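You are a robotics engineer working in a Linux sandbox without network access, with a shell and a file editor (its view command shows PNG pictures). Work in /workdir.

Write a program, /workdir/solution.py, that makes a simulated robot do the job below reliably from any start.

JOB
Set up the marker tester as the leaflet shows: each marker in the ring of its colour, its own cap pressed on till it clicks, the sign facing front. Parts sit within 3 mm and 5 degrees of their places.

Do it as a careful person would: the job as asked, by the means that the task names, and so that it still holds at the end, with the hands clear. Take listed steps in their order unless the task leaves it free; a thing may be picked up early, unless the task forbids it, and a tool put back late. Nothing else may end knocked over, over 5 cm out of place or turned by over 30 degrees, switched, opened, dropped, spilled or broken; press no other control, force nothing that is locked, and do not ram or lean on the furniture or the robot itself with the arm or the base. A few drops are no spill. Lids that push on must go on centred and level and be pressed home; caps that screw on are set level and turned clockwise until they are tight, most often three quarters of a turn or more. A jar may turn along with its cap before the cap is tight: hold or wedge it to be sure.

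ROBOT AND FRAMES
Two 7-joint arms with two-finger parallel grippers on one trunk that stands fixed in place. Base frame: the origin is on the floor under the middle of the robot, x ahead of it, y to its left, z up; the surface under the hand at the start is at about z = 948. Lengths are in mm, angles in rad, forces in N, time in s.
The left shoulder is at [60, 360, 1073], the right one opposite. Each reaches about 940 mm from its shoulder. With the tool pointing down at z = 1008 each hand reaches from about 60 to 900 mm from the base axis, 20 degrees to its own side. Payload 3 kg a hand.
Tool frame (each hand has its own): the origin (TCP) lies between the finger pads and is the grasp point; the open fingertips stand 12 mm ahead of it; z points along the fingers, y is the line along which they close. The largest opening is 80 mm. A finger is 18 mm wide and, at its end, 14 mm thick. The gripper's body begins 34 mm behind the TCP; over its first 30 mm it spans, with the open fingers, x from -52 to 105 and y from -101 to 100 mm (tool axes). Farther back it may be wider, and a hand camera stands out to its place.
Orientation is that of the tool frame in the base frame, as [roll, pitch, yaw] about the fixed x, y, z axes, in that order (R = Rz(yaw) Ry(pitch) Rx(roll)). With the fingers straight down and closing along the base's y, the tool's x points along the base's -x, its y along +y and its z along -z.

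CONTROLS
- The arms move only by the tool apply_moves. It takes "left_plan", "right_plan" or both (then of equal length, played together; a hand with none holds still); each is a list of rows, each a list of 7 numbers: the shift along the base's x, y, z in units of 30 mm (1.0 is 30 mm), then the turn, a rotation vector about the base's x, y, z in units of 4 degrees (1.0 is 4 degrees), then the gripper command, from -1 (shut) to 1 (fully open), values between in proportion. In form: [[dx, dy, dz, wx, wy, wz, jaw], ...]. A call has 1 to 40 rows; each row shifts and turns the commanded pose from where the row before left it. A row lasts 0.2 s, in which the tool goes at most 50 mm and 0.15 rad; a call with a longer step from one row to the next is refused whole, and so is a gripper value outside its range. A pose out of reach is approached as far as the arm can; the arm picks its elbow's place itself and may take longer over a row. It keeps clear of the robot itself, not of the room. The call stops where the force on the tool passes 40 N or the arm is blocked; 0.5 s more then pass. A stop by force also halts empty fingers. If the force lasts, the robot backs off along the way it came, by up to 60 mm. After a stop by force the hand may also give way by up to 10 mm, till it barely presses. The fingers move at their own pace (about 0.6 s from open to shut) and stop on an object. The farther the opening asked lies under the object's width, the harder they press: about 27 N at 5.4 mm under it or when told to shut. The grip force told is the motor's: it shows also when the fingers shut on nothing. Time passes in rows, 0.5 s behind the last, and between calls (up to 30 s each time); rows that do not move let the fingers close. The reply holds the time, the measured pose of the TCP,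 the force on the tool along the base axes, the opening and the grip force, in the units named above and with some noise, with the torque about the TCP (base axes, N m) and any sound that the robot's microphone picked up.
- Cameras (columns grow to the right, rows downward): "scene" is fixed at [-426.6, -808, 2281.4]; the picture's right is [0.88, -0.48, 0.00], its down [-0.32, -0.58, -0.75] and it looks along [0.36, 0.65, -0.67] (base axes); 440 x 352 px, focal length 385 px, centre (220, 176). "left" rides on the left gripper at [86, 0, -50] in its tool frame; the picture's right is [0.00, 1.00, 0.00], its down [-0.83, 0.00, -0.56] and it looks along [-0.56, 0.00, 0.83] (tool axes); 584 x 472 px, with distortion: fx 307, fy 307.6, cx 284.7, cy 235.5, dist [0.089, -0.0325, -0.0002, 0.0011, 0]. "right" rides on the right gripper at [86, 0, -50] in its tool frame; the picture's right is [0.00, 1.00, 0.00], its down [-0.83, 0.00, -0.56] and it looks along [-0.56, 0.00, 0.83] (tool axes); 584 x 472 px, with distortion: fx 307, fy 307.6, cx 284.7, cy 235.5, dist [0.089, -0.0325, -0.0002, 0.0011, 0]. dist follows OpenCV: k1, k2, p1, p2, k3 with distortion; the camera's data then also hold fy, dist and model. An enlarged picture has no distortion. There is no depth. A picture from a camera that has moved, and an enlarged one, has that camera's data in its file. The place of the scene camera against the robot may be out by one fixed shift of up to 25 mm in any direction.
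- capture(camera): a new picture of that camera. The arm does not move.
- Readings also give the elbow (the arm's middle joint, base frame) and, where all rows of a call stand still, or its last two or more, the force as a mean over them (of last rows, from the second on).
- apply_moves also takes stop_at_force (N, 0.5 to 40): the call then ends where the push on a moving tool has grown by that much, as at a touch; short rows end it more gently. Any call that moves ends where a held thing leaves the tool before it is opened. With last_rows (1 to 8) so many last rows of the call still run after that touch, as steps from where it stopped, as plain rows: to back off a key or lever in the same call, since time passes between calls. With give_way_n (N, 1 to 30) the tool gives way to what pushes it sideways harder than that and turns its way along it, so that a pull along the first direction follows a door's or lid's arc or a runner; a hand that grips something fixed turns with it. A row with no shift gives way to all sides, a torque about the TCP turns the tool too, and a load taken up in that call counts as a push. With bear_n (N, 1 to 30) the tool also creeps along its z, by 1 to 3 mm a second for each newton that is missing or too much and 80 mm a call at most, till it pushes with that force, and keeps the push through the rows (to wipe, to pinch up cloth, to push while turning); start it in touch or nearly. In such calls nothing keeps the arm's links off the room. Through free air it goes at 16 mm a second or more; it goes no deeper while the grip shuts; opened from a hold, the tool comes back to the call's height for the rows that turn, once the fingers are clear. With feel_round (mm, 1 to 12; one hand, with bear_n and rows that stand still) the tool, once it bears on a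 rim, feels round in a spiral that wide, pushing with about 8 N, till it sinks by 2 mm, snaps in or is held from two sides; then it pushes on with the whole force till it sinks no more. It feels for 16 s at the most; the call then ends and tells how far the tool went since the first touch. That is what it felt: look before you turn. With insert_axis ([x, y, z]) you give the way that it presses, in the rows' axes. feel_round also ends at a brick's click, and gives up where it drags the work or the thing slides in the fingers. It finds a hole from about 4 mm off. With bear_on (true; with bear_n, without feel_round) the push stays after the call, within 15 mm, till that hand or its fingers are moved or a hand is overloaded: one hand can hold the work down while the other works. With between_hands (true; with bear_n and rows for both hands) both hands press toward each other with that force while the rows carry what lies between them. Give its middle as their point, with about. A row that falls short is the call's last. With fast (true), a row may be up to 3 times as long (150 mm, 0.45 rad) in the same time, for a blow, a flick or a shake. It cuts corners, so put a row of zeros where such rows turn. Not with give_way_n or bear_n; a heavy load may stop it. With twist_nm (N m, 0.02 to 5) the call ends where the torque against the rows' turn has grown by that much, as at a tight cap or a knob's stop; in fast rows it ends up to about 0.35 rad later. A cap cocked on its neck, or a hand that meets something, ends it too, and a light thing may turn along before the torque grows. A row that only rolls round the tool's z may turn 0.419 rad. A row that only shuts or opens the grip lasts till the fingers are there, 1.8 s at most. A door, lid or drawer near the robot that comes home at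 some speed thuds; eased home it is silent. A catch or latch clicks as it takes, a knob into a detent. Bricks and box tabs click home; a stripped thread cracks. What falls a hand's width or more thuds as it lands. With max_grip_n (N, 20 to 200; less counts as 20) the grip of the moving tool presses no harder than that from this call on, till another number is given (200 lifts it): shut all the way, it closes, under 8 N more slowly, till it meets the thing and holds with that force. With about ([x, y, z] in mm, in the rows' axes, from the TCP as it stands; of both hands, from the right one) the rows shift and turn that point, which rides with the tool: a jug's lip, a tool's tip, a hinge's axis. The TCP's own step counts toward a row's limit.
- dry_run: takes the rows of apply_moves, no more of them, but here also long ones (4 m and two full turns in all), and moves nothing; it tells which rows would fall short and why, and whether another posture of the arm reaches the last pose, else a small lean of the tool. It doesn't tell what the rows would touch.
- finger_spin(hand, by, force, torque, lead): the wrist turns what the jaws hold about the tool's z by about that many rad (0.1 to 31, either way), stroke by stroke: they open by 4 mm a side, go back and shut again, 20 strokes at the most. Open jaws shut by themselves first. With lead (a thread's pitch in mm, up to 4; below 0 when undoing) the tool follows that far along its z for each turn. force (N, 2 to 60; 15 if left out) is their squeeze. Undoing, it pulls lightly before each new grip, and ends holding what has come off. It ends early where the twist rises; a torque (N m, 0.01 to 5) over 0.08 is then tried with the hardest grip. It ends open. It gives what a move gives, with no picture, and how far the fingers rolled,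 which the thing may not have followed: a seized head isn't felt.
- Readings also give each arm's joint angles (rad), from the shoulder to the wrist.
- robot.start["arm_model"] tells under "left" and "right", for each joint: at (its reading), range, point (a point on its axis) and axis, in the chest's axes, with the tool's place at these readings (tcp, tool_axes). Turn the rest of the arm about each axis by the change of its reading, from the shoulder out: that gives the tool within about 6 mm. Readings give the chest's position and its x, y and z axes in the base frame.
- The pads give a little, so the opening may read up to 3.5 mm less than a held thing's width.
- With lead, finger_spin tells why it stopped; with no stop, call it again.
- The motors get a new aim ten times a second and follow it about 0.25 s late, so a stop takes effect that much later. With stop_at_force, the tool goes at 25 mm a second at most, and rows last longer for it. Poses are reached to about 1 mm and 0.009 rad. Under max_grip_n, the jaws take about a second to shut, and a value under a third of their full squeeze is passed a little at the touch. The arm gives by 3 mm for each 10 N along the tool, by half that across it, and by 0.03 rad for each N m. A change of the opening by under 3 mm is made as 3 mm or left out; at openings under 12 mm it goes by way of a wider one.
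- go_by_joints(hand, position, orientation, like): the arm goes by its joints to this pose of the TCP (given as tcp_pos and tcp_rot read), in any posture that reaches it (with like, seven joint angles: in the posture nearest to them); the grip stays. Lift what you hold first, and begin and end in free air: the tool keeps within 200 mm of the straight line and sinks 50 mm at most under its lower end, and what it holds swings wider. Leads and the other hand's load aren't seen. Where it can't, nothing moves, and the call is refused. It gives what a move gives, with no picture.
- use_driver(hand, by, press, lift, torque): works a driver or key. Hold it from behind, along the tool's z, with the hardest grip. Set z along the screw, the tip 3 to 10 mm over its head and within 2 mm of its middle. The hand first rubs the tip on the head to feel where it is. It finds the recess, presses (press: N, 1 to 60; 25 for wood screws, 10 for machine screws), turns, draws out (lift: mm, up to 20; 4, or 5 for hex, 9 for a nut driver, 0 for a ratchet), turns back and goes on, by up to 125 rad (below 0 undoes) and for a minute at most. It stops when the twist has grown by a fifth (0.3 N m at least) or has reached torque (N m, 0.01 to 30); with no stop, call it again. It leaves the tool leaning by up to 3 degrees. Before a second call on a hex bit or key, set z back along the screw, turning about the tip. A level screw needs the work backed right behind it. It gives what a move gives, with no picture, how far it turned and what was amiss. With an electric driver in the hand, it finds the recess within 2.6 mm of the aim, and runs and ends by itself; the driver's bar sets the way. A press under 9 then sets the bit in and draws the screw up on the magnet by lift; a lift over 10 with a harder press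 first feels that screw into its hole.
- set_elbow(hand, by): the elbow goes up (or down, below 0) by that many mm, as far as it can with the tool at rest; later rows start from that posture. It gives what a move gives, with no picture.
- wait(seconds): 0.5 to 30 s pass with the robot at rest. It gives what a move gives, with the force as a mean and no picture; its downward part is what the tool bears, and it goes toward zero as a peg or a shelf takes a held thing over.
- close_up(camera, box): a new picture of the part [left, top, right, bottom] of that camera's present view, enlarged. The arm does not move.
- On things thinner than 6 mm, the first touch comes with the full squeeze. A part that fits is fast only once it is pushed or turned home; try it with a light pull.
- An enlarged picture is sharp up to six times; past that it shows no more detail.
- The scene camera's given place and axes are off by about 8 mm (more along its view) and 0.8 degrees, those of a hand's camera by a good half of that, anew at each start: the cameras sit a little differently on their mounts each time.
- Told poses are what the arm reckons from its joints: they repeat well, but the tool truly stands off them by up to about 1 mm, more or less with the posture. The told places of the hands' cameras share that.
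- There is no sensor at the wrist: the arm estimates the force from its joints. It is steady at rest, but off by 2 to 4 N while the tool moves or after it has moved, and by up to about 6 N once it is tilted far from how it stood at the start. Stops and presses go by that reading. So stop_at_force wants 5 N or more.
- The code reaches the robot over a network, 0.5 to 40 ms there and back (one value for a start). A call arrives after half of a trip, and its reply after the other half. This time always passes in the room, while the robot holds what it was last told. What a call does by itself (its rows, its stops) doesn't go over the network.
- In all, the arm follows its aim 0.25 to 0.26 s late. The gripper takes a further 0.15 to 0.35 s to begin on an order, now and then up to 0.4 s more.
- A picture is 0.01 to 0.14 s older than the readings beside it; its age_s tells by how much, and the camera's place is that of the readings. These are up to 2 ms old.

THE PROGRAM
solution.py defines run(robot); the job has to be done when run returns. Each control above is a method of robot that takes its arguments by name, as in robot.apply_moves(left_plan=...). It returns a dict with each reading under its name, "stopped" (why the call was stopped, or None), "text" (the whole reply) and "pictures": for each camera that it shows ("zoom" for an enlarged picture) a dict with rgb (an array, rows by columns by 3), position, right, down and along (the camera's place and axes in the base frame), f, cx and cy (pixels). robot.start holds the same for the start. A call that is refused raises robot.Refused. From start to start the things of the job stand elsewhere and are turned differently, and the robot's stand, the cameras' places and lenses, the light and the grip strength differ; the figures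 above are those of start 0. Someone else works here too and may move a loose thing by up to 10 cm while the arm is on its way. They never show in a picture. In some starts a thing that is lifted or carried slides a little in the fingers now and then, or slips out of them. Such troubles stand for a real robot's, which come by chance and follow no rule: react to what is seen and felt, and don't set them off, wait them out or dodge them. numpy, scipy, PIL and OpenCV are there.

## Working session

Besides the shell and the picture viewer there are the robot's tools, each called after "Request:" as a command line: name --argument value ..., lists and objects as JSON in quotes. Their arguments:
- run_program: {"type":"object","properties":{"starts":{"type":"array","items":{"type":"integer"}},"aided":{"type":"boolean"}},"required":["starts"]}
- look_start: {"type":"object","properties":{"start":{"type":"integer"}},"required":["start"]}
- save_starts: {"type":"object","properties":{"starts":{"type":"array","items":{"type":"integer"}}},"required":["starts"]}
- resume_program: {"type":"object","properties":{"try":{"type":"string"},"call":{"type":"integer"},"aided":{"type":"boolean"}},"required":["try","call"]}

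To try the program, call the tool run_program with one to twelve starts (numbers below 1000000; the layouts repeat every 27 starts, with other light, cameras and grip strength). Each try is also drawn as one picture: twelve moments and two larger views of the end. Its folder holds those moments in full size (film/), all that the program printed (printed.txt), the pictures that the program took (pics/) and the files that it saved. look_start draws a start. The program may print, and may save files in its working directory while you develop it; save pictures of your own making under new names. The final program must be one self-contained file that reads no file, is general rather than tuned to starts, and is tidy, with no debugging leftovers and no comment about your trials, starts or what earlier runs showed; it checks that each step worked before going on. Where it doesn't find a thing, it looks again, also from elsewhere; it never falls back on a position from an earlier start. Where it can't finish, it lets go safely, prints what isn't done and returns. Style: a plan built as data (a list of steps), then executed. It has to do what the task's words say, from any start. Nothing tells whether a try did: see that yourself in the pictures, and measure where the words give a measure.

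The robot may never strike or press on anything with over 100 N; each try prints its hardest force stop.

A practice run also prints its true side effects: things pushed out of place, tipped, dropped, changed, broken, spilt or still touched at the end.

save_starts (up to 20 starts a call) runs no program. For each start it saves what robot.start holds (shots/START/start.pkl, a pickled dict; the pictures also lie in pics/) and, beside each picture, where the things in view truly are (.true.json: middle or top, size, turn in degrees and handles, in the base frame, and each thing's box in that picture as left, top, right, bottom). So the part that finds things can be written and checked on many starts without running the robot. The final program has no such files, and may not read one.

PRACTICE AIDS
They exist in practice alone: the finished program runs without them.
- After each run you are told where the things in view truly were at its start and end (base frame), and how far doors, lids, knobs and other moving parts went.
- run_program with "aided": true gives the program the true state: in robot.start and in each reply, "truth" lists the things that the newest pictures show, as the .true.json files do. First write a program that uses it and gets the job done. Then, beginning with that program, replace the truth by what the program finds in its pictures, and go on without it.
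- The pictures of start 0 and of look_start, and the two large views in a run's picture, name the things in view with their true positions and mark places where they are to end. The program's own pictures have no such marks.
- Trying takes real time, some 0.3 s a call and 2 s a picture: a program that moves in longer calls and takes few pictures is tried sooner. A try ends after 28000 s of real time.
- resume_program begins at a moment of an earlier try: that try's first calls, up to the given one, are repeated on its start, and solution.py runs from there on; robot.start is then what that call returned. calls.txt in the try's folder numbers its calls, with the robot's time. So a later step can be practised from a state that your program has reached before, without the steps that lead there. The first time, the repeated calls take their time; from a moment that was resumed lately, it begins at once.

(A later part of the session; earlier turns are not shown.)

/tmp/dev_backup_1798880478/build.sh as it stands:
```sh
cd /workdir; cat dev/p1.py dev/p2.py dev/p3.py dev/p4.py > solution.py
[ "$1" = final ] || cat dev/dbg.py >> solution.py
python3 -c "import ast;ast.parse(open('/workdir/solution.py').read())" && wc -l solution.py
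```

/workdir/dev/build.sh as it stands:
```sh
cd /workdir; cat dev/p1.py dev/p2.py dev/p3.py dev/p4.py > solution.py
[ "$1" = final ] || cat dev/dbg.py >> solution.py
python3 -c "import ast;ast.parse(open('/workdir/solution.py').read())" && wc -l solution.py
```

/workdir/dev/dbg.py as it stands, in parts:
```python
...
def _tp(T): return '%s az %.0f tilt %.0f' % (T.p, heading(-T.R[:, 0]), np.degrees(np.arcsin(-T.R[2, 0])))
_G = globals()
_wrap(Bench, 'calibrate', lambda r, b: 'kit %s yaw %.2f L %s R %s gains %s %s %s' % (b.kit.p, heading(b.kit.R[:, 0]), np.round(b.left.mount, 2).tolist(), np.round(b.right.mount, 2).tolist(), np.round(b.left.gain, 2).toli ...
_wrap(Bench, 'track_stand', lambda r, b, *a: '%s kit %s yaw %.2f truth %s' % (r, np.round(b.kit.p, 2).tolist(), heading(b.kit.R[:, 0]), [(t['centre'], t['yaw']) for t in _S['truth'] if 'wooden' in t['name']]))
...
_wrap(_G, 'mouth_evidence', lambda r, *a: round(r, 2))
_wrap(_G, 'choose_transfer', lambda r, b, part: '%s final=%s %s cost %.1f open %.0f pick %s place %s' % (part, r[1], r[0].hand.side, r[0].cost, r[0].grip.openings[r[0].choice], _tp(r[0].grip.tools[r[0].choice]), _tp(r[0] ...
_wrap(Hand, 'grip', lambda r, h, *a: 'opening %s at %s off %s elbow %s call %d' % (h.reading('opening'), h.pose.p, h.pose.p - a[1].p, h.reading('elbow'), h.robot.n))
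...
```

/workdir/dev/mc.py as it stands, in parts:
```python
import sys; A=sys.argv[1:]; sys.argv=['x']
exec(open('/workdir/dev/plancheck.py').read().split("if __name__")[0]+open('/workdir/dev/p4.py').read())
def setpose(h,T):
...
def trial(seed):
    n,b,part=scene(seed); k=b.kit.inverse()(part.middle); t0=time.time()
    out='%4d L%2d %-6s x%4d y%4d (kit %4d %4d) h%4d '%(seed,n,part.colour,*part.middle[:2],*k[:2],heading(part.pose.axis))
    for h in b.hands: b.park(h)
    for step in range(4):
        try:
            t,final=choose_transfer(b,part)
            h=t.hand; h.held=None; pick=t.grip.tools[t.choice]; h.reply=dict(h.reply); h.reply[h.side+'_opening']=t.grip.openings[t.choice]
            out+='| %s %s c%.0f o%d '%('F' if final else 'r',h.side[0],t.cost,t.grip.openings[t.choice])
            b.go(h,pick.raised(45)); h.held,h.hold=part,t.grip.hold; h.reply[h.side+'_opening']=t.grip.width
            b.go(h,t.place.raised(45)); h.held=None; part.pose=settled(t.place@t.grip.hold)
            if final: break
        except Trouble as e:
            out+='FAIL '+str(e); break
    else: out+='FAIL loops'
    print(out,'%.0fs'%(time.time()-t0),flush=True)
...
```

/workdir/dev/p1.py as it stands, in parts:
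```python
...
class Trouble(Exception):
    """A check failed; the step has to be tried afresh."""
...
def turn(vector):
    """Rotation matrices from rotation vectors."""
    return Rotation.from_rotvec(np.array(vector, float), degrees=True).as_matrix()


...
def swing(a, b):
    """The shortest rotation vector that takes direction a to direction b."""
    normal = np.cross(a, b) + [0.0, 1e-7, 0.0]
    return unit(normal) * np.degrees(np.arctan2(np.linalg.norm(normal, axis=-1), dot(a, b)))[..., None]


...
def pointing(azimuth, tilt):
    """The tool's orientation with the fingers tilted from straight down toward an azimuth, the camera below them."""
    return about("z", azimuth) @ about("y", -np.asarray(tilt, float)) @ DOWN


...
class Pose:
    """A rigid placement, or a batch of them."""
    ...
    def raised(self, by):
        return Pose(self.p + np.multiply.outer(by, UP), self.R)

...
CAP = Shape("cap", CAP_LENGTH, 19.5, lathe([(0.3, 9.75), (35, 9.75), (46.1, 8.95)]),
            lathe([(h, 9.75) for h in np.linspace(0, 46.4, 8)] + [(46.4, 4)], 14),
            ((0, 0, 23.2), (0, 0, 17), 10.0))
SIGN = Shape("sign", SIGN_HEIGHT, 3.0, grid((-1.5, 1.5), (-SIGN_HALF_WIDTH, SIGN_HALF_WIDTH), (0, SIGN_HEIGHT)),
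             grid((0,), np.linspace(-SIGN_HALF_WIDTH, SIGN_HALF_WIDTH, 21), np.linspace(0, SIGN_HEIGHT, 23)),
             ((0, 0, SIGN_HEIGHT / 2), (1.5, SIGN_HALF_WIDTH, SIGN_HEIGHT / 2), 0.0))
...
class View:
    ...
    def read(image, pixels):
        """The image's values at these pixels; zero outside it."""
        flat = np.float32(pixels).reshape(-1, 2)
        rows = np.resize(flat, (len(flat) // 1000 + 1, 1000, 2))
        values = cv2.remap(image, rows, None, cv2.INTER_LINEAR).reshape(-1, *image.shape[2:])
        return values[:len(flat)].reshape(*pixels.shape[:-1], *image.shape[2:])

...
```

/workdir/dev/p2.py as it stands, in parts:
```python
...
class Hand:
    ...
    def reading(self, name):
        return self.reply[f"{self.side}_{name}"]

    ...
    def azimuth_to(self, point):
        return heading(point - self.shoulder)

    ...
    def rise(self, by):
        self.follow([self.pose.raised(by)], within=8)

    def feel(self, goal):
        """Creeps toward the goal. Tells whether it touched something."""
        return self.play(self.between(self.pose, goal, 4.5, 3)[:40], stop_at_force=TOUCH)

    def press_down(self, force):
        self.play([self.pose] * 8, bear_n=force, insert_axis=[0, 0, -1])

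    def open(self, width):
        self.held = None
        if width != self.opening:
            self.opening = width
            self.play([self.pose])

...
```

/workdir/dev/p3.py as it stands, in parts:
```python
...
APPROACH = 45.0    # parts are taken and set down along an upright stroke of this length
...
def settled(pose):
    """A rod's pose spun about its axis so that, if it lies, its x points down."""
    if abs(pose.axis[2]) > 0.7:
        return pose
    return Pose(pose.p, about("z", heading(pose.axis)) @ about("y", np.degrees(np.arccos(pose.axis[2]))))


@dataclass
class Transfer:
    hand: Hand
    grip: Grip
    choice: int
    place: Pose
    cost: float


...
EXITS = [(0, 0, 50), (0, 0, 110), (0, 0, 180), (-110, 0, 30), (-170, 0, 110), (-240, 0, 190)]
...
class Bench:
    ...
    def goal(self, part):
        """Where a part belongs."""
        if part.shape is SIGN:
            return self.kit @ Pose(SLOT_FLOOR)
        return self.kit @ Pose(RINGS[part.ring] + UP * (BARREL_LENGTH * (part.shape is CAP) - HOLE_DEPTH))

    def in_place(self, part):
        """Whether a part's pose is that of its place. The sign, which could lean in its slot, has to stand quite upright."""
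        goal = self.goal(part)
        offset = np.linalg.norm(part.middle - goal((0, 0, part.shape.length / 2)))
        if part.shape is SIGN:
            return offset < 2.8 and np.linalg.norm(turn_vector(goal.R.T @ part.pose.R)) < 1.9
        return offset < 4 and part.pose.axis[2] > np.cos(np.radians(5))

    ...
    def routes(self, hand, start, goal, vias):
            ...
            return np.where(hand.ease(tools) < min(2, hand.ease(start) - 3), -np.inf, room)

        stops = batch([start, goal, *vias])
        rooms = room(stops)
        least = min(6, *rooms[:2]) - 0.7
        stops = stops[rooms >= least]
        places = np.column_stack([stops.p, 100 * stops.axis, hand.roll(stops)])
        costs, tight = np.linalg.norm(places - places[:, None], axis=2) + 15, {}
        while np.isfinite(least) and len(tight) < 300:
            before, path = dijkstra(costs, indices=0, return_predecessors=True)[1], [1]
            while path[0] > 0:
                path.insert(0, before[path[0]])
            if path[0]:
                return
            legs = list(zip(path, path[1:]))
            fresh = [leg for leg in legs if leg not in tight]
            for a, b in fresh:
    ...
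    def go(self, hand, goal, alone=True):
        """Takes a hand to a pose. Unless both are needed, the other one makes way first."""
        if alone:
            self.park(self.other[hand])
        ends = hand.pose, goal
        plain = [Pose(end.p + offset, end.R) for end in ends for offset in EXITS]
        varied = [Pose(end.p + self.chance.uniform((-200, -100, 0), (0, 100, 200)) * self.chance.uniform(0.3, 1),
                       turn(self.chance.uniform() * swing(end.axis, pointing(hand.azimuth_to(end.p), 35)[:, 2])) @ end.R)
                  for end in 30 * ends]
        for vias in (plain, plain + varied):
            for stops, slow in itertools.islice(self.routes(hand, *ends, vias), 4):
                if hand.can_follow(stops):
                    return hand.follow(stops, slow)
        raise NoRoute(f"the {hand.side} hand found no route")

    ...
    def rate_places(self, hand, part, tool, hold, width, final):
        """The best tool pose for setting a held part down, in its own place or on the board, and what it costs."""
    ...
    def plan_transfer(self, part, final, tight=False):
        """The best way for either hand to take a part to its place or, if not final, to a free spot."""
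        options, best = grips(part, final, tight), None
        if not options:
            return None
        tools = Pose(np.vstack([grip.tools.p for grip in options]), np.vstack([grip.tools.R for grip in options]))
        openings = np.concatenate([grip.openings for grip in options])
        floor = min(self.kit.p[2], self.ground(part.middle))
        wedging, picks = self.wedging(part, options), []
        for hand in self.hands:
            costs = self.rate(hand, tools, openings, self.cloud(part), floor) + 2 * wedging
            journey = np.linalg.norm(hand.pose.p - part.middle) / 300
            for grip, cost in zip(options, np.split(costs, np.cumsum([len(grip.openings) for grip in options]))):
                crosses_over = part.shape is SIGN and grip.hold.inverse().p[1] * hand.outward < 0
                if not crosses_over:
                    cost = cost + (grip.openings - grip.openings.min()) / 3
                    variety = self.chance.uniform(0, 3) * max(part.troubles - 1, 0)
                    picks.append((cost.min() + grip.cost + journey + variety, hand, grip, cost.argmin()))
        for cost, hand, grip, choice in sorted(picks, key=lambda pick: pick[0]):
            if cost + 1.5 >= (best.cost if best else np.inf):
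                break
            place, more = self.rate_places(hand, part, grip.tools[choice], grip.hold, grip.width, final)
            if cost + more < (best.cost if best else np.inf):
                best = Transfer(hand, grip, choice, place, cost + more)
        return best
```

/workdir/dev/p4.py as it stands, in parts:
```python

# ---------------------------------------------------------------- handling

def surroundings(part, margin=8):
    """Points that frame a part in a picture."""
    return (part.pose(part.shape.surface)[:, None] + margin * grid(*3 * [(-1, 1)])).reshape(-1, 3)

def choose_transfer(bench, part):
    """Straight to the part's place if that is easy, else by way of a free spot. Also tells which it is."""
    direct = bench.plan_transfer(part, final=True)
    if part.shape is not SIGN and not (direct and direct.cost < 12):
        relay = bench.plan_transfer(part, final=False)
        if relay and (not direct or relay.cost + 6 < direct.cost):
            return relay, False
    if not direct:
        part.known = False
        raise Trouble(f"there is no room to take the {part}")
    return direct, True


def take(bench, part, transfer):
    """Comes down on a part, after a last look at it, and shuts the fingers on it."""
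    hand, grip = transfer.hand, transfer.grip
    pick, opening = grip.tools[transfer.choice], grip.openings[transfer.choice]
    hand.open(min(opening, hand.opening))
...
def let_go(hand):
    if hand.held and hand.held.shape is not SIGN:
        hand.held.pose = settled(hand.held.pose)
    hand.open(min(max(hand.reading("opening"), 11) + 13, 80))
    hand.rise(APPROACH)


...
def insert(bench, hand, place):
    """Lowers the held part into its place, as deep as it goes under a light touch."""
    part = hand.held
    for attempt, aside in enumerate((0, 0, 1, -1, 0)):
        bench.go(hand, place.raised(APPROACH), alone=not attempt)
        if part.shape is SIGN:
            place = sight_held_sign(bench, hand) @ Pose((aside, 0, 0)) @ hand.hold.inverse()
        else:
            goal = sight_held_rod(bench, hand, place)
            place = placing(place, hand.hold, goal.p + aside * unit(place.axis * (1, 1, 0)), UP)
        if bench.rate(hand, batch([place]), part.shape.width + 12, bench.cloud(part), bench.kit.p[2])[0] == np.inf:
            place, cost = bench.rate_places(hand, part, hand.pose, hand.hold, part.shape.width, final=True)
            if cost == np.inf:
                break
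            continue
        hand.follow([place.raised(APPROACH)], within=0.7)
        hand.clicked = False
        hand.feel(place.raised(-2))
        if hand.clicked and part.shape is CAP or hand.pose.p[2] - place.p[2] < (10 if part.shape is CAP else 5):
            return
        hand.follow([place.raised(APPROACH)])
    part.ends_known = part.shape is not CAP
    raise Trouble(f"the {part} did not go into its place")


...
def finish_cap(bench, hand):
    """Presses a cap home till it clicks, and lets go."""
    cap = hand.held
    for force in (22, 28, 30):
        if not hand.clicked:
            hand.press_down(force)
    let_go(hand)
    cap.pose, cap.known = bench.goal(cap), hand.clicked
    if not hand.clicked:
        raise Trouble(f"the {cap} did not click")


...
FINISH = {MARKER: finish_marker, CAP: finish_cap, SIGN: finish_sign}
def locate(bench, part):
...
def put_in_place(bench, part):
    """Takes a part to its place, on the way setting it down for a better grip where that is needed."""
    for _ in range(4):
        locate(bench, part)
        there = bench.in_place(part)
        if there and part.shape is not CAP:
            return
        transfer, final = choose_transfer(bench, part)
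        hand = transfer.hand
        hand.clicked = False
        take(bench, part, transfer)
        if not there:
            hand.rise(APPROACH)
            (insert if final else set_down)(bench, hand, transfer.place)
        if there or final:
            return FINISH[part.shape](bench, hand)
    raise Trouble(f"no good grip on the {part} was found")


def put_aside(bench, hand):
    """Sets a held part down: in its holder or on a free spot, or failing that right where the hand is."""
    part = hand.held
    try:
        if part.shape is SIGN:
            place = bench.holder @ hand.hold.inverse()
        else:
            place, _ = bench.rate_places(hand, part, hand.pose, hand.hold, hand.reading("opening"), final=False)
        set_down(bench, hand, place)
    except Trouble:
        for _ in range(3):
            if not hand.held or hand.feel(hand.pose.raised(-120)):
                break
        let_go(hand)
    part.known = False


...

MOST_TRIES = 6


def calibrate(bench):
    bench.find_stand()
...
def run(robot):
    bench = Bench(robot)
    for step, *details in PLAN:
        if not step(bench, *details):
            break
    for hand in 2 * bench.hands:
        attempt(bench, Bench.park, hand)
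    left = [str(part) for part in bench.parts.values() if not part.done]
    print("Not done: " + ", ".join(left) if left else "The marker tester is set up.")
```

```bash
cd /workdir && python3 - <<'E'
def sub(path, old, new):
    s=open(path).read(); assert s.count(old)==1,(path,old,s.count(old)); open(path,'w').write(s.replace(old,new))
s=open('dev/p3.py').read()
a=s.index('        ends = hand.pose, goal'); b=s.index('        for vias in (plain')
s=s[:a]+'''        ends = hand.pose, goal

        def via(end, offset, outward):
            return Pose(end.p + offset, turn(outward * swing(end.axis, pointing(hand.azimuth_to(end.p), 35)[:, 2])) @ end.R)

        plain = [via(end, offset, 0) for end in ends for offset in EXITS]
        varied = [via(end, self.chance.uniform((-120, -70, 0), (20, 70, 200)) * self.chance.uniform(), self.chance.uniform() ** 2)
                  for end in 70 * ends]
'''+s[b:]
s=s.replace('len(tight) < 300','len(tight) < 900')
open('dev/p3.py','w').write(s)

sub('dev/p4.py','''    """Straight to the part's place if that is easy, else by way of a free spot. Also tells which it is."""
    direct = bench.plan_transfer(part, final=True)
    if part.shape is not SIGN and not (direct and direct.cost < 12):
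        relay = bench.plan_transfer(part, final=False)
        if relay and (not direct or relay.cost + 6 < direct.cost):
            return relay, False
    if not direct:
        part.known = False
        raise Trouble(f"there is no room to take the {part}")
    return direct, True


def take(bench, part, transfer):
    """Comes down on a part, after a last look at it, and shuts the fingers on it."""
    hand, grip = transfer.hand, transfer.grip
''','''    """Straight to the part's place if that is easy, else to a free spot; if it is boxed in, a neighbour goes first."""
    direct = bench.plan_transfer(part, final=True)
    if direct and (direct.cost < 12 or part.shape is SIGN):
        return direct
    if part.shape is not SIGN:
        relay = bench.plan_transfer(part, final=False) or bench.plan_transfer(part, final=False, tight=True)
        if direct and not (relay and relay.cost + 6 < direct.cost):
            return direct
        if relay and relay.cost < 30:
            return relay
        gaps = {other: np.linalg.norm((other.middle - part.middle)[:2]) for other in bench.parts.values()
                if other.known and not other.done and other is not part and other.shape is not SIGN}
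        for other in sorted(gaps, key=gaps.get):
            if gaps[other] < 90 and (clearing := bench.plan_transfer(other, final=False)):
                return clearing
        if relay:
            return relay
    part.known = False
    raise Trouble(f"there is no room to take the {part}")


def take(bench, transfer):
    """Comes down on a part, after a last look at it, and shuts the fingers on it."""
    part, hand, grip = transfer.part, transfer.hand, transfer.grip
''')
sub('dev/p3.py','''class Transfer:
    hand: Hand
''','''class Transfer:
    part: Part
    final: bool    # to the part's own place, not to a free spot
    hand: Hand
''')
sub('dev/p3.py','best = Transfer(hand, grip','best = Transfer(part, final, hand, grip')
sub('dev/p4.py','''    for _ in range(4):
        locate(bench, part)
        there = bench.in_place(part)
        if there and part.shape is not CAP:
            return
        transfer, final = choose_transfer(bench, part)
        hand = transfer.hand
        hand.clicked = False
        take(bench, part, transfer)
        if not there:
            hand.rise(APPROACH)
            (insert if final else set_down)(bench, hand, transfer.place)
        if there or final:
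            return FINISH[part.shape](bench, hand)
''','''    for _ in range(6):
        locate(bench, part)
        there = bench.in_place(part)
        if there and (part.shape is not CAP or part.clicked):
            return
        transfer = bench.plan_transfer(part, final=True) if there else choose_transfer(bench, part)
        if not transfer:
            break
        take(bench, transfer)
        if not there:
            transfer.hand.rise(APPROACH)
            (insert if transfer.final else set_down)(bench, transfer.hand, transfer.place)
        if transfer.final:
            return FINISH[part.shape](bench, transfer.hand)
''')
sub('dev/p4.py','''        hand.clicked = False
        hand.feel(place.raised(-2))
        if hand.clicked and part.shape is CAP or hand''','''        part.clicked = False
        hand.feel(place.raised(-2))
        if part.clicked and part.shape is CAP or hand''')
sub('dev/p4.py','''        if not hand.clicked:
            hand.press_down(force)
    let_go(hand)
    cap.pose, cap.known = bench.goal(cap), hand.clicked
    if not hand.clicked:
''','''        if not cap.clicked:
            hand.press_down(force)
    let_go(hand)
    cap.pose, cap.known = bench.goal(cap), cap.clicked
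    if not cap.clicked:
''')
sub('dev/p4.py','''            place, _ = bench.rate_places(hand, part, hand.pose, hand.hold, hand.reading("opening"), final=False)
        set_down''','''            place, cost = bench.rate_places(hand, part, hand.pose, hand.hold, hand.reading("opening"), final=False)
            if cost == np.inf:
                raise Trouble(f"there is no free spot for the {part}")
        set_down''')
sub('dev/dbg.py',"""'%s final=%s %s cost %.1f open %.0f pick %s place %s' % (part, r[1], r[0].hand.side, r[0].cost, r[0].grip.openings[r[0].choice], _tp(r[0].grip.tools[r[0].choice]), _tp(r[0].place)))""",
"""'%s final=%s %s cost %.1f open %.0f pick %s place %s' % (r.part, r.final, r.hand.side, r.cost, r.grip.openings[r.choice], _tp(r.grip.tools[r.choice]), _tp(r.place)))""")
sub('dev/mc.py','t,final=choose_transfer(b,part)','t=choose_transfer(b,part); final=t.final; q=t.part')
sub('dev/mc.py',"('F' if final else 'r',","('F' if final else 'r' if q is part else 'CLEAR',")
sub('dev/mc.py','h.held,h.hold=part,t.grip.hold','h.held,h.hold=q,t.grip.hold')
sub('dev/mc.py','part.pose=settled(t.place','q.pose=settled(t.place')
sub('dev/mc.py','range(4)','range(6)')
E
export OMP_NUM_THREADS=1 OPENBLAS_NUM_THREADS=1; (timeout 570 python3 dev/mc.py 200 290 > /tmp/mc0.txt 2>&1 &) ; timeout 570 python3 dev/mc.py 6,163,18,21,22,29,41,42,58,69,90,122,190,191 2>&1 | cut -c1-170
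```

```text
   6 L12 red    x 841 y-191 (kit  100 -201) h-152 | r r c25 o27 | F l c10 o27  7s
 163 L12 red    x 835 y-174 (kit   94 -184) h-145 | r r c16 o27 | F l c9 o27  9s
  18 L10 blue   x 863 y-165 (kit  122 -225) h  52 | CLEAR r c9 o31 FAIL there is no room to take the blue cap 3s
  21 L 8 red    x 860 y-157 (kit  119 -217) h-113 FAIL there is no room to take the red cap 1s
  22 L20 black  x 724 y-242 (kit  -16 -252) h 173 | CLEAR r c9 o31 FAIL there is no room to take the black cap 4s
  29 L 1 red    x 830 y -63 (kit   89 -223) h -69 | r l c52 o37 | r l c10 o30 | F l c8 o27  12s
  41 L17 purple x 760 y-159 (kit   19 -219) h-114 | CLEAR r c9 o31 | CLEAR r c6 o31 | CLEAR r c17 o31 | r r c45 o35 | r r c24 o27 | r r c23 o58 FAIL loops 39s
  42 L 2 blue   x 831 y -84 (kit   90  -94) h -46 | r r c46 o45 FAIL the right hand found no route 12s
  58 L13 blue   x 826 y -37 (kit   85 -197) h-167 | CLEAR l c13 o31 | r l c35 o59 | F l c8 o27  3s
  69 L 1 red    x 853 y -66 (kit  112 -226) h 135 FAIL there is no room to take the red cap 1s
  90 L17 blue   x 844 y -16 (kit  103  -76) h -22 FAIL there is no room to take the blue cap 1s
 122 L22 black  x 784 y-142 (kit   43 -252) h   2 | CLEAR r c10 o31 FAIL there is no room to take the black cap 4s
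 190 L 8 red    x 860 y-195 (kit  119 -255) h-112 FAIL there is no room to take the red cap 1s
 191 L 2 blue   x 838 y -77 (kit   97  -87) h -34 | r r c45 o45 FAIL the right hand found no route 11s
```

```bash
cd /workdir && python3 - <<'E'
def sub(path, old, new):
    s=open(path).read(); assert s.count(old)==1,(path,old,s.count(old)); open(path,'w').write(s.replace(old,new))
sub('dev/p4.py','''    """Presses a cap home till it clicks, and lets go."""''','''    """Presses a cap home till it clicks, and lets go. One that stays silent time and again is left as it is."""''')
sub('dev/p4.py','''    if not cap.clicked:
        raise Trouble(f"the {cap} did not click")''','''    if not cap.clicked and cap.troubles < MOST_TRIES // 2:
        raise Trouble(f"the {cap} did not click")''')
sub('dev/p4.py','''MOST_TRIES = 6


''','''''')
sub('dev/p4.py','''# ---------------------------------------------------------------- handling
''','''# ---------------------------------------------------------------- handling

MOST_TRIES = 8

''')
sub('dev/p4.py','''    left = [str(part) for part in bench.parts.values() if not part.done]''','''    left = [str(part) for part in bench.parts.values() if not part.done or part.shape is CAP and not part.clicked]''')
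E
sleep 200; cat /tmp/mc0.txt | wc -l; grep -h "FAIL\|Error" /tmp/mc0.txt | cut -c1-140; sh dev/build.sh; du -sh runs; df -h /workdir | tail -1
```

```text
81
 202 L 5 blue   x 828 y  55 (kit   87  -54) h  72 FAIL there is no room to take the blue cap 2s
 203 L 8 red    x 851 y-203 (kit  110 -263) h  86 FAIL there is no room to take the red cap 1s
 231 L 5 red    x 831 y-136 (kit   90 -246) h  45 FAIL there is no room to take the red cap 1s
 233 L 2 blue   x 839 y -61 (kit   98  -71) h -68 FAIL there is no room to take the blue cap 1s
 243 L12 red    x 833 y-245 (kit   92 -255) h-137 | r r c43 o59 FAIL the right hand found no route 3s
 247 L 8 red    x 857 y-149 (kit  116 -209) h -95 FAIL there is no room to take the red cap 1s
 258 L13 blue   x 855 y -65 (kit  114 -225) h-173 | CLEAR l c13 o31 FAIL there is no room to take the blue cap 3s
1657 solution.py
1.4G	runs
/dev/vda        252G  2.9G   79G   4% /
```

Request:
run_program --starts '[28,29,31,33,36,37,39,40,45,46]' --aided true

```text
start 28: the program ran to its end; ended at 683 s after 429 calls; force stops 0; side effects: none; picture: runs/020_start28/film.png
truly, at the start (base frame, mm): tester marker middle [790.0, 335.0, 1022.0], turned -90.0 degrees; tester marker middle [720.0, 335.0, 1022.0], turned -90.0 degrees; tester marker middle [790.0, 395.0, 1022.0], turned -90.0 degrees; tester marker middle [650.0, 335.0, 1022.0], turned -90.0 degrees; tester marker middle [720.0, 395.0, 1022.0], turned -90.0 degrees; tester marker middle [650.0, 395.0, 1022.0], turned -90.0 degrees; marker sign middle [755.0, -122.0, 1046.0], turned 180.0 degrees; marker cap middle [779.0, -70.0, 968.0], turned 28.0 degrees; marker cap middle [634.0, 12.0, 968.0], turned -37.0 degrees; marker cap middle [720.0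, 5.0, 982.0], turned -90.0 degrees; marker cap middle [777.0, -12.0, 969.0], turned -114.0 degrees; marker cap middle [650.0, -55.0, 982.0], turned -90.0 degrees; marker cap middle [701.0, -45.0, 969.0], turned 131.0 degrees; marker kit board middle [725.0, 160.0, 965.0], turned -90.0 degrees; wooden marker stand middle [741.0, 160.0, 986.0], turned -90.0 degrees
truly, at the end (base frame, mm): tester marker middle [709.0, 212.0, 1030.0], turned -90.0 degrees; tester marker middle [709.0, 160.0, 1030.0], turned -100.0 degrees; tester marker middle [709.0, 108.0, 1030.0], turned -50.0 degrees; tester marker middle [755.0, 212.0, 1050.0], turned -110.0 degrees; tester marker middle [755.0, 160.0, 1050.0], turned -79.0 degrees; tester marker middle [755.0, 108.0, 1050.0], turned -99.0 degrees; marker sign middle [792.0, 161.0, 1081.0], turned -90.0 degrees; marker cap middle [709.0, 212.0, 1082.0], turned -177.0 degrees; marker cap middle [709.0, 160.0, 1082.0], turned 176.0 degrees; marker cap middle [709.0, 108.0, 1082.0], turned -60.0 degrees; marker cap middle [755.0, 212.0, 1102.0], turned 180.0 degrees; marker cap middle [755.0, 160.0, 1102.0], turned -70.0 degrees; marker cap middle [755.0, 108.0, 1102.0], turned -173.0 degrees
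truly, parts that move: kitchen scale tare button slides from 0 (shut) to 2 (open) mm: -0 at the start, -0 to -0 on the way, -0 at the end
The marker tester is set up.

start 29: the program ran to its end; ended at 704 s after 456 calls; force stops 1, the hardest at 47 N; side effects: none; picture: runs/020_start29/film.png
truly, at the start (base frame, mm): tester marker middle [790.0, 185.0, 1022.0], turned -90.0 degrees; tester marker middle [720.0, 185.0, 1022.0], turned -90.0 degrees; tester marker middle [790.0, 245.0, 1022.0], turned -90.0 degrees; tester marker middle [650.0, 185.0, 1022.0], turned -90.0 degrees; tester marker middle [720.0, 245.0, 1022.0], turned -90.0 degrees; tester marker middle [650.0, 245.0, 1022.0], turned -90.0 degrees; marker sign middle [755.0, -272.0, 1046.0], turned 180.0 degrees; marker cap middle [790.0, -205.0, 982.0], turned -90.0 degrees; marker cap middle [650.0, -145.0, 982.0], turned -90.0 degrees; marker cap middle [720.0, -145.0, 982.0], turned -90.0 degrees; marker cap middle [793.0, -125.0, 969.0], turned 51.0 degrees; marker cap middle [650.0, -205.0, 982.0], turned -90.0 degrees; marker cap middle [720.0, -205.0, 982.0], turned -90.0 degrees; wooden marker stand middle [741.0, 10.0, 986.0], turned -90.0 degrees; marker kit board middle [725.0, 10.0, 965.0], turned -90.0 degrees
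truly, at the end (base frame, mm): tester marker middle [708.0, 62.0, 1030.0], turned -100.0 degrees; tester marker middle [708.0, 10.0, 1030.0], turned -90.0 degrees; tester marker middle [708.0, -42.0, 1030.0], turned -31.0 degrees; tester marker middle [754.0, 62.0, 1050.0], turned -91.0 degrees; tester marker middle [754.0, 10.0, 1050.0], turned -71.0 degrees; tester marker middle [753.0, -42.0, 1050.0], turned -101.0 degrees; marker sign middle [788.0, 9.0, 1081.0], turned -90.0 degrees; marker cap middle [708.0, 62.0, 1082.0], turned -61.0 degrees; marker cap middle [708.0, 10.0, 1082.0], turned -103.0 degrees; marker cap middle [708.0, -42.0, 1082.0], turned -61.0 degrees; marker cap middle [754.0, 62.0, 1102.0], turned 132.0 degrees; marker cap middle [754.0, 10.0, 1102.0], turned -51.0 degrees; marker cap middle [753.0, -42.0, 1102.0], turned 9.0 degrees; kitchen scale middle [705.0, 535.0, 957.0], turned -90.0 degrees
truly, parts that move: kitchen scale tare button slides from 0 (shut) to 2 (open) mm: -0 at the start, -0 to -0 on the way, -0 at the end
Trouble: the left hand was stopped on its way: stopped in row 2 (left hand): the force on the tool passed its limit at 47 N (the readings are from after the stop); the commanded pose is now the measured one
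Trouble: the green marker slipped out of the fingers
Trouble: the fingers shut to 0.0 mm on the green marker
Trouble: the green marker is no longer where it was
The marker tester is set up.

start 31: the program ran to its end; ended at 605 s after 397 calls; force stops 0; side effects: none; picture: runs/020_start31/film.png
truly, at the start (base frame, mm): tester marker middle [790.0, 185.0, 1022.0], turned -90.0 degrees; tester marker middle [720.0, 185.0, 1022.0], turned -90.0 degrees; tester marker middle [790.0, 245.0, 1022.0], turned -90.0 degrees; tester marker middle [650.0, 185.0, 1022.0], turned -90.0 degrees; tester marker middle [720.0, 245.0, 1022.0], turned -90.0 degrees; tester marker middle [650.0, 245.0, 1022.0], turned -90.0 degrees; marker sign middle [755.0, -272.0, 1046.0], turned 180.0 degrees; marker cap middle [774.0, -195.0, 969.0], turned -47.0 degrees; marker cap middle [650.0, -145.0, 982.0], turned -90.0 degrees; marker cap middle [720.0, -145.0, 982.0], turned -90.0 degrees; marker cap middle [790.0, -145.0, 982.0], turned -90.0 degrees; marker cap middle [667.0, -191.0, 969.0], turned -3.0 degrees; marker cap middle [720.0, -205.0, 982.0], turned -90.0 degrees; kitchen scale tare button middle [619.0, 480.0, 967.0], slid to -0.0 (shut 0.0, open 2.0); old sale label middle [800.0, 400.0, 949.0], turned -90.0 degrees; marker kit board middle [725.0, 10.0, 965.0], turned -90.0 degrees
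truly, at the end (base frame, mm): tester marker middle [708.0, 62.0, 1030.0], turned -100.0 degrees; tester marker middle [708.0, 10.0, 1030.0], turned -90.0 degrees; tester marker middle [708.0, -42.0, 1030.0], turned -51.0 degrees; tester marker middle [754.0, 62.0, 1050.0], turned -91.0 degrees; tester marker middle [754.0, 10.0, 1050.0], turned -70.0 degrees; tester marker middle [754.0, -42.0, 1050.0], turned -99.0 degrees; marker sign middle [788.0, 10.0, 1081.0], turned -90.0 degrees; marker cap middle [708.0, 62.0, 1082.0], turned 29.0 degrees; marker cap middle [708.0, 10.0, 1082.0], turned -101.0 degrees; marker cap middle [708.0, -42.0, 1082.0], turned -61.0 degrees; marker cap middle [754.0, 62.0, 1102.0], turned -70.0 degrees; marker cap middle [754.0, 10.0, 1102.0], turned -148.0 degrees; marker cap middle [754.0, -42.0, 1102.0], turned 11.0 degrees; kitchen scale middle [705.0, 535.0, 957.0], turned -90.0 degrees
truly, parts that move: kitchen scale tare button slides from 0 (shut) to 2 (open) mm: -0 at the start, -0 to -0 on the way, -0 at the end
Trouble: the red cap is no longer where it was
The marker tester is set up.

start 33: the program ran to its end; ended at 645 s after 441 calls; force stops 0; side effects: none; picture: runs/020_start33/film.png
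truly, at the start (base frame, mm): tester marker middle [790.0, 235.0, 1022.0], turned -90.0 degrees; tester marker middle [720.0, 235.0, 1022.0], turned -90.0 degrees; tester marker middle [790.0, 295.0, 1022.0], turned -90.0 degrees; tester marker middle [650.0, 235.0, 1022.0], turned -90.0 degrees; tester marker middle [720.0, 295.0, 1022.0], turned -90.0 degrees; tester marker middle [650.0, 295.0, 1022.0], turned -90.0 degrees; marker sign middle [755.0, -222.0, 1046.0], turned 180.0 degrees; marker cap middle [790.0, -155.0, 982.0], turned -90.0 degrees; marker cap middle [667.0, -86.0, 968.0], turned 21.0 degrees; marker cap middle [712.0, -78.0, 968.0], turned -37.0 degrees; marker cap middle [790.0, -95.0, 982.0], turned -90.0 degrees; marker cap middle [664.0, -146.0, 968.0], turned -162.0 degrees; marker cap middle [720.0, -155.0, 982.0], turned -90.0 degrees; marker kit board middle [725.0, 60.0, 965.0], turned -90.0 degrees; wooden marker stand middle [741.0, 60.0, 986.0], turned -90.0 degrees; kitchen scale tare button middle [619.0, 530.0, 967.0], slid to -0.0 (shut 0.0, open 2.0)
truly, at the end (base frame, mm): tester marker middle [708.0, 112.0, 1030.0], turned -101.0 degrees; tester marker middle [708.0, 60.0, 1030.0], turned -100.0 degrees; tester marker middle [708.0, 8.0, 1030.0], turned -50.0 degrees; tester marker middle [754.0, 112.0, 1050.0], turned -100.0 degrees; tester marker middle [754.0, 60.0, 1050.0], turned -80.0 degrees; tester marker middle [754.0, 8.0, 1050.0], turned -101.0 degrees; marker sign middle [791.0, 60.0, 1081.0], turned -90.0 degrees; marker cap middle [708.0, 112.0, 1082.0], turned -80.0 degrees; marker cap middle [708.0, 60.0, 1082.0], turned -146.0 degrees; marker cap middle [708.0, 8.0, 1082.0], turned -123.0 degrees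; marker cap middle [754.0, 112.0, 1102.0], turned -111.0 degrees; marker cap middle [754.0, 60.0, 1102.0], turned -173.0 degrees; marker cap middle [754.0, 8.0, 1102.0], turned 0.0 degrees
truly, parts that move: kitchen scale tare button slides from 0 (shut) to 2 (open) mm: -0 at the start, -0 to -0 on the way, -0 at the end
The marker tester is set up.

start 36: the program ran to its end; ended at 701 s after 444 calls; force stops 0; side effects: none; picture: runs/020_start36/film.png
truly, at the start (base frame, mm): tester marker middle [790.0, 235.0, 1022.0], turned -90.0 degrees; tester marker middle [720.0, 235.0, 1022.0], turned -90.0 degrees; tester marker middle [790.0, 295.0, 1022.0], turned -90.0 degrees; tester marker middle [650.0, 235.0, 1022.0], turned -90.0 degrees; tester marker middle [720.0, 295.0, 1022.0], turned -90.0 degrees; tester marker middle [650.0, 295.0, 1022.0], turned -90.0 degrees; marker sign middle [755.0, -222.0, 1046.0], turned 180.0 degrees; marker cap middle [790.0, -155.0, 982.0], turned -90.0 degrees; marker cap middle [650.0, -95.0, 982.0], turned -90.0 degrees; marker cap middle [720.0, -95.0, 982.0], turned -90.0 degrees; marker cap middle [774.0, -99.0, 969.0], turned 9.0 degrees; marker cap middle [639.0, -137.0, 969.0], turned -53.0 degrees; marker cap middle [733.0, -136.0, 969.0], turned -126.0 degrees; marker kit board middle [725.0, 60.0, 965.0], turned -90.0 degrees; wooden marker stand middle [741.0, 60.0, 986.0], turned -90.0 degrees; kitchen scale tare button middle [619.0, 530.0, 967.0], slid to -0.0 (shut 0.0, open 2.0)
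truly, at the end (base frame, mm): tester marker middle [707.0, 111.0, 1030.0], turned -90.0 degrees; tester marker middle [707.0, 59.0, 1030.0], turned -100.0 degrees; tester marker middle [706.0, 7.0, 1030.0], turned -51.0 degrees; tester marker middle [753.0, 111.0, 1050.0], turned -100.0 degrees; tester marker middle [752.0, 59.0, 1050.0], turned -80.0 degrees; tester marker middle [752.0, 7.0, 1050.0], turned -101.0 degrees; marker sign middle [787.0, 58.0, 1081.0], turned -91.0 degrees; marker cap middle [707.0, 111.0, 1082.0], turned -173.0 degrees; marker cap middle [707.0, 59.0, 1082.0], turned -104.0 degrees; marker cap middle [706.0, 7.0, 1082.0], turned -62.0 degrees; marker cap middle [753.0, 111.0, 1102.0], turned 179.0 degrees; marker cap middle [752.0, 59.0, 1102.0], turned 150.0 degrees; marker cap middle [752.0, 7.0, 1102.0], turned -165.0 degrees
truly, parts that move: kitchen scale tare button slides from 0 (shut) to 2 (open) mm: -0 at the start, -0 to -0 on the way, -0 at the end
Trouble: the fingers shut to 30.9 mm on the blue cap
Trouble: the red cap slipped out of the fingers
The marker tester is set up.

start 37: the program ran to its end; ended at 622 s after 401 calls; force stops 0; side effects: none; picture: runs/020_start37/film.png
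truly, at the start (base frame, mm): tester marker middle [790.0, 235.0, 1022.0], turned -90.0 degrees; tester marker middle [720.0, 235.0, 1022.0], turned -90.0 degrees; tester marker middle [790.0, 295.0, 1022.0], turned -90.0 degrees; tester marker middle [650.0, 235.0, 1022.0], turned -90.0 degrees; tester marker middle [720.0, 295.0, 1022.0], turned -90.0 degrees; tester marker middle [650.0, 295.0, 1022.0], turned -90.0 degrees; marker sign middle [755.0, -222.0, 1046.0], turned 180.0 degrees; marker cap middle [790.0, -155.0, 982.0], turned -90.0 degrees; marker cap middle [642.0, -112.0, 969.0], turned 38.0 degrees; marker cap middle [720.0, -95.0, 982.0], turned -90.0 degrees; marker cap middle [787.0, -115.0, 969.0], turned -64.0 degrees; marker cap middle [650.0, -155.0, 982.0], turned -90.0 degrees; marker cap middle [720.0, -155.0, 982.0], turned -90.0 degrees; marker kit board middle [725.0, 60.0, 965.0], turned -90.0 degrees; wooden marker stand middle [741.0, 60.0, 986.0], turned -90.0 degrees
truly, at the end (base frame, mm): tester marker middle [708.0, 112.0, 1030.0], turned -90.0 degrees; tester marker middle [708.0, 60.0, 1030.0], turned -100.0 degrees; tester marker middle [708.0, 8.0, 1030.0], turned -50.0 degrees; tester marker middle [754.0, 112.0, 1050.0], turned -100.0 degrees; tester marker middle [754.0, 60.0, 1050.0], turned -81.0 degrees; tester marker middle [754.0, 8.0, 1050.0], turned -100.0 degrees; marker sign middle [788.0, 60.0, 1081.0], turned -90.0 degrees; marker cap middle [708.0, 112.0, 1082.0], turned -81.0 degrees; marker cap middle [708.0, 60.0, 1082.0], turned 30.0 degrees; marker cap middle [708.0, 8.0, 1082.0], turned -60.0 degrees; marker cap middle [754.0, 112.0, 1102.0], turned 172.0 degrees; marker cap middle [754.0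, 60.0, 1102.0], turned -44.0 degrees; marker cap middle [754.0, 8.0, 1102.0], turned -90.0 degrees
Trouble: the orange cap is no longer where it was
The marker tester is set up.

start 39: the program ran to its end; ended at 559 s after 366 calls; force stops 0; side effects: none; picture: runs/020_start39/film.png
truly, at the start (base frame, mm): tester marker middle [790.0, 185.0, 1022.0], turned -90.0 degrees; tester marker middle [720.0, 185.0, 1022.0], turned -90.0 degrees; tester marker middle [790.0, 245.0, 1022.0], turned -90.0 degrees; tester marker middle [650.0, 185.0, 1022.0], turned -90.0 degrees; tester marker middle [720.0, 245.0, 1022.0], turned -90.0 degrees; tester marker middle [650.0, 245.0, 1022.0], turned -90.0 degrees; marker sign middle [755.0, -271.0, 1046.0], turned 180.0 degrees; marker cap middle [771.0, -186.0, 969.0], turned -73.0 degrees; marker cap middle [650.0, -145.0, 982.0], turned -90.0 degrees; marker cap middle [720.0, -145.0, 982.0], turned -90.0 degrees; marker cap middle [790.0, -145.0, 982.0], turned -90.0 degrees; marker cap middle [650.0, -205.0, 982.0], turned -90.0 degrees; marker cap middle [720.0, -205.0, 982.0], turned -90.0 degrees; marker kit board middle [725.0, 10.0, 965.0], turned -90.0 degrees; wooden marker stand middle [741.0, 10.0, 986.0], turned -90.0 degrees
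truly, at the end (base frame, mm): tester marker middle [708.0, 62.0, 1030.0], turned -100.0 degrees; tester marker middle [708.0, 10.0, 1030.0], turned -90.0 degrees; tester marker middle [708.0, -42.0, 1030.0], turned -50.0 degrees; tester marker middle [754.0, 62.0, 1050.0], turned -91.0 degrees; tester marker middle [754.0, 10.0, 1050.0], turned -70.0 degrees; tester marker middle [755.0, -42.0, 1050.0], turned -100.0 degrees; marker sign middle [789.0, 10.0, 1081.0], turned -90.0 degrees; marker cap middle [708.0, 62.0, 1082.0], turned 161.0 degrees; marker cap middle [708.0, 10.0, 1082.0], turned -101.0 degrees; marker cap middle [708.0, -42.0, 1082.0], turned -61.0 degrees; marker cap middle [754.0, 62.0, 1102.0], turned -88.0 degrees; marker cap middle [754.0, 10.0, 1102.0], turned -50.0 degrees; marker cap middle [755.0, -42.0, 1102.0], turned 10.0 degrees; kitchen scale middle [705.0, 535.0, 957.0], turned -90.0 degrees
truly, parts that move: kitchen scale tare button slides from 0 (shut) to 2 (open) mm: -0 at the start, -0 to -0 on the way, -0 at the end
The marker tester is set up.

start 40: the program ran to its end; ended at 844 s after 794 calls; force stops 0; side effects: none; picture: runs/020_start40/film.png
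truly, at the start (base frame, mm): tester marker middle [790.0, 335.0, 1022.0], turned -90.0 degrees; tester marker middle [720.0, 335.0, 1022.0], turned -90.0 degrees; tester marker middle [790.0, 395.0, 1022.0], turned -90.0 degrees; tester marker middle [650.0, 335.0, 1022.0], turned -90.0 degrees; tester marker middle [720.0, 395.0, 1022.0], turned -90.0 degrees; tester marker middle [650.0, 395.0, 1022.0], turned -90.0 degrees; marker sign middle [755.0, -122.0, 1046.0], turned 180.0 degrees; marker cap middle [790.0, -55.0, 982.0], turned -90.0 degrees; marker cap middle [650.0, 5.0, 982.0], turned -90.0 degrees; marker cap middle [720.0, 5.0, 982.0], turned -90.0 degrees; marker cap middle [798.0, -10.0, 969.0], turned -60.0 degrees; marker cap middle [636.0, -39.0, 969.0], turned -72.0 degrees; marker cap middle [720.0, -55.0, 982.0], turned -90.0 degrees; marker kit board middle [725.0, 160.0, 965.0], turned -90.0 degrees; wooden marker stand middle [741.0, 160.0, 986.0], turned -90.0 degrees; kitchen scale tare button middle [619.0, 630.0, 967.0], slid to -0.0 (shut 0.0, open 2.0)
truly, at the end (base frame, mm): tester marker middle [790.0, 335.0, 1022.0], turned -90.0 degrees; tester marker middle [720.0, 335.0, 1022.0], turned -90.0 degrees; tester marker middle [790.0, 395.0, 1022.0], turned -90.0 degrees; tester marker middle [754.0, 212.0, 1050.0], turned -101.0 degrees; tester marker middle [754.0, 160.0, 1050.0], turned -80.0 degrees; tester marker middle [754.0, 108.0, 1050.0], turned -90.0 degrees; marker sign middle [755.0, -121.0, 1046.0], turned 180.0 degrees; marker cap middle [611.0, 191.0, 982.0], turned -50.0 degrees; marker cap middle [650.0, 5.0, 982.0], turned -90.0 degrees; marker cap middle [609.0, 93.0, 982.0], turned -140.0 degrees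; marker cap middle [1079.0, -254.0, 957.0], turned -30.0 degrees; marker cap middle [754.0, 160.0, 1102.0], turned 180.0 degrees; marker cap middle [754.0, 108.0, 1102.0], turned -80.0 degrees
truly, parts that move: kitchen scale tare button slides from 0 (shut) to 2 (open) mm: -0 at the start, -0 to -0 on the way, -0 at the end
Trouble: the blue cap slipped out of the fingers
Trouble while making safe: the left hand did not get where it was sent
Trouble: the blue cap was not found
Trouble: the blue cap was not found
Trouble: the blue cap was not found
Trouble: the blue cap was not found
Trouble: the blue cap was not found
Trouble: the blue cap was not found
Trouble: the blue cap was not found
Not done: red marker, orange marker, green marker, blue cap, red cap, orange cap, green cap, sign

start 45: the program ran to its end; ended at 632 s after 421 calls; force stops 0; side effects: none; picture: runs/020_start45/film.png
truly, at the start (base frame, mm): tester marker middle [790.0, 235.0, 1022.0], turned -90.0 degrees; tester marker middle [720.0, 235.0, 1022.0], turned -90.0 degrees; tester marker middle [790.0, 295.0, 1022.0], turned -90.0 degrees; tester marker middle [650.0, 235.0, 1022.0], turned -90.0 degrees; tester marker middle [720.0, 295.0, 1022.0], turned -90.0 degrees; tester marker middle [650.0, 295.0, 1022.0], turned -90.0 degrees; marker sign middle [755.0, -221.0, 1046.0], turned -180.0 degrees; marker cap middle [790.0, -155.0, 982.0], turned -90.0 degrees; marker cap middle [650.0, -95.0, 982.0], turned -90.0 degrees; marker cap middle [706.0, -85.0, 968.0], turned -47.0 degrees; marker cap middle [790.0, -95.0, 982.0], turned -90.0 degrees; marker cap middle [638.0, -138.0, 968.0], turned 151.0 degrees; marker cap middle [708.0, -140.0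, 969.0], turned 119.0 degrees; kitchen scale tare button middle [619.0, 530.0, 967.0], slid to -0.0 (shut 0.0, open 2.0); marker kit board middle [725.0, 60.0, 965.0], turned -90.0 degrees; old sale label middle [800.0, 450.0, 949.0], turned -90.0 degrees
truly, at the end (base frame, mm): tester marker middle [708.0, 112.0, 1030.0], turned -101.0 degrees; tester marker middle [708.0, 60.0, 1030.0], turned -101.0 degrees; tester marker middle [708.0, 8.0, 1030.0], turned -50.0 degrees; tester marker middle [754.0, 112.0, 1050.0], turned -100.0 degrees; tester marker middle [754.0, 60.0, 1050.0], turned -80.0 degrees; tester marker middle [754.0, 8.0, 1050.0], turned -100.0 degrees; marker sign middle [789.0, 60.0, 1081.0], turned -90.0 degrees; marker cap middle [708.0, 112.0, 1082.0], turned -81.0 degrees; marker cap middle [708.0, 60.0, 1082.0], turned -101.0 degrees; marker cap middle [708.0, 8.0, 1082.0], turned -162.0 degrees; marker cap middle [754.0, 112.0, 1102.0], turned -111.0 degrees; marker cap middle [754.0, 60.0, 1102.0], turned -146.0 degrees; marker cap middle [754.0, 8.0, 1102.0], turned -120.0 degrees
truly, parts that move: kitchen scale tare button slides from 0 (shut) to 2 (open) mm: -0 at the start, -0 to -0 on the way, -0 at the end
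Trouble: the black cap is no longer where it was
The marker tester is set up.

start 46: the program ran to its end; ended at 636 s after 413 calls; force stops 0; side effects: none; picture: runs/020_start46/film.png
truly, at the start (base frame, mm): tester marker middle [790.0, 335.0, 1022.0], turned -90.0 degrees; tester marker middle [720.0, 335.0, 1022.0], turned -90.0 degrees; tester marker middle [790.0, 395.0, 1022.0], turned -90.0 degrees; tester marker middle [650.0, 335.0, 1022.0], turned -90.0 degrees; tester marker middle [720.0, 395.0, 1022.0], turned -90.0 degrees; tester marker middle [650.0, 395.0, 1022.0], turned -90.0 degrees; marker sign middle [755.0, -121.0, 1046.0], turned 180.0 degrees; marker cap middle [790.0, -55.0, 982.0], turned -90.0 degrees; marker cap middle [650.0, 5.0, 982.0], turned -90.0 degrees; marker cap middle [705.0, -6.0, 969.0], turned 58.0 degrees; marker cap middle [790.0, 5.0, 982.0], turned -90.0 degrees; marker cap middle [641.0, -72.0, 969.0], turned 46.0 degrees; marker cap middle [720.0, -55.0, 982.0], turned -90.0 degrees; wooden marker stand middle [741.0, 160.0, 986.0], turned -90.0 degrees; marker kit board middle [725.0, 160.0, 965.0], turned -90.0 degrees; marker tester leaflet middle [988.0, 220.0, 1171.0], turned -90.0 degrees
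truly, at the end (base frame, mm): tester marker middle [709.0, 213.0, 1030.0], turned -110.0 degrees; tester marker middle [709.0, 160.0, 1030.0], turned -100.0 degrees; tester marker middle [709.0, 108.0, 1030.0], turned -70.0 degrees; tester marker middle [755.0, 212.0, 1050.0], turned -129.0 degrees; tester marker middle [755.0, 160.0, 1050.0], turned -80.0 degrees; tester marker middle [755.0, 108.0, 1050.0], turned -80.0 degrees; marker sign middle [792.0, 161.0, 1081.0], turned -90.0 degrees; marker cap middle [709.0, 213.0, 1082.0], turned -81.0 degrees; marker cap middle [709.0, 160.0, 1082.0], turned -91.0 degrees; marker cap middle [709.0, 108.0, 1082.0], turned -134.0 degrees; marker cap middle [755.0, 212.0, 1102.0], turned 91.0 degrees; marker cap middle [755.0, 160.0, 1102.0], turned -180.0 degrees; marker cap middle [755.0, 108.0, 1102.0], turned -80.0 degrees
truly, parts that move: kitchen scale tare button slides from 0 (shut) to 2 (open) mm: -0 at the start, -0 to -0 on the way, -0 at the end
Trouble: the green cap is no longer where it was
The marker tester is set up.
```

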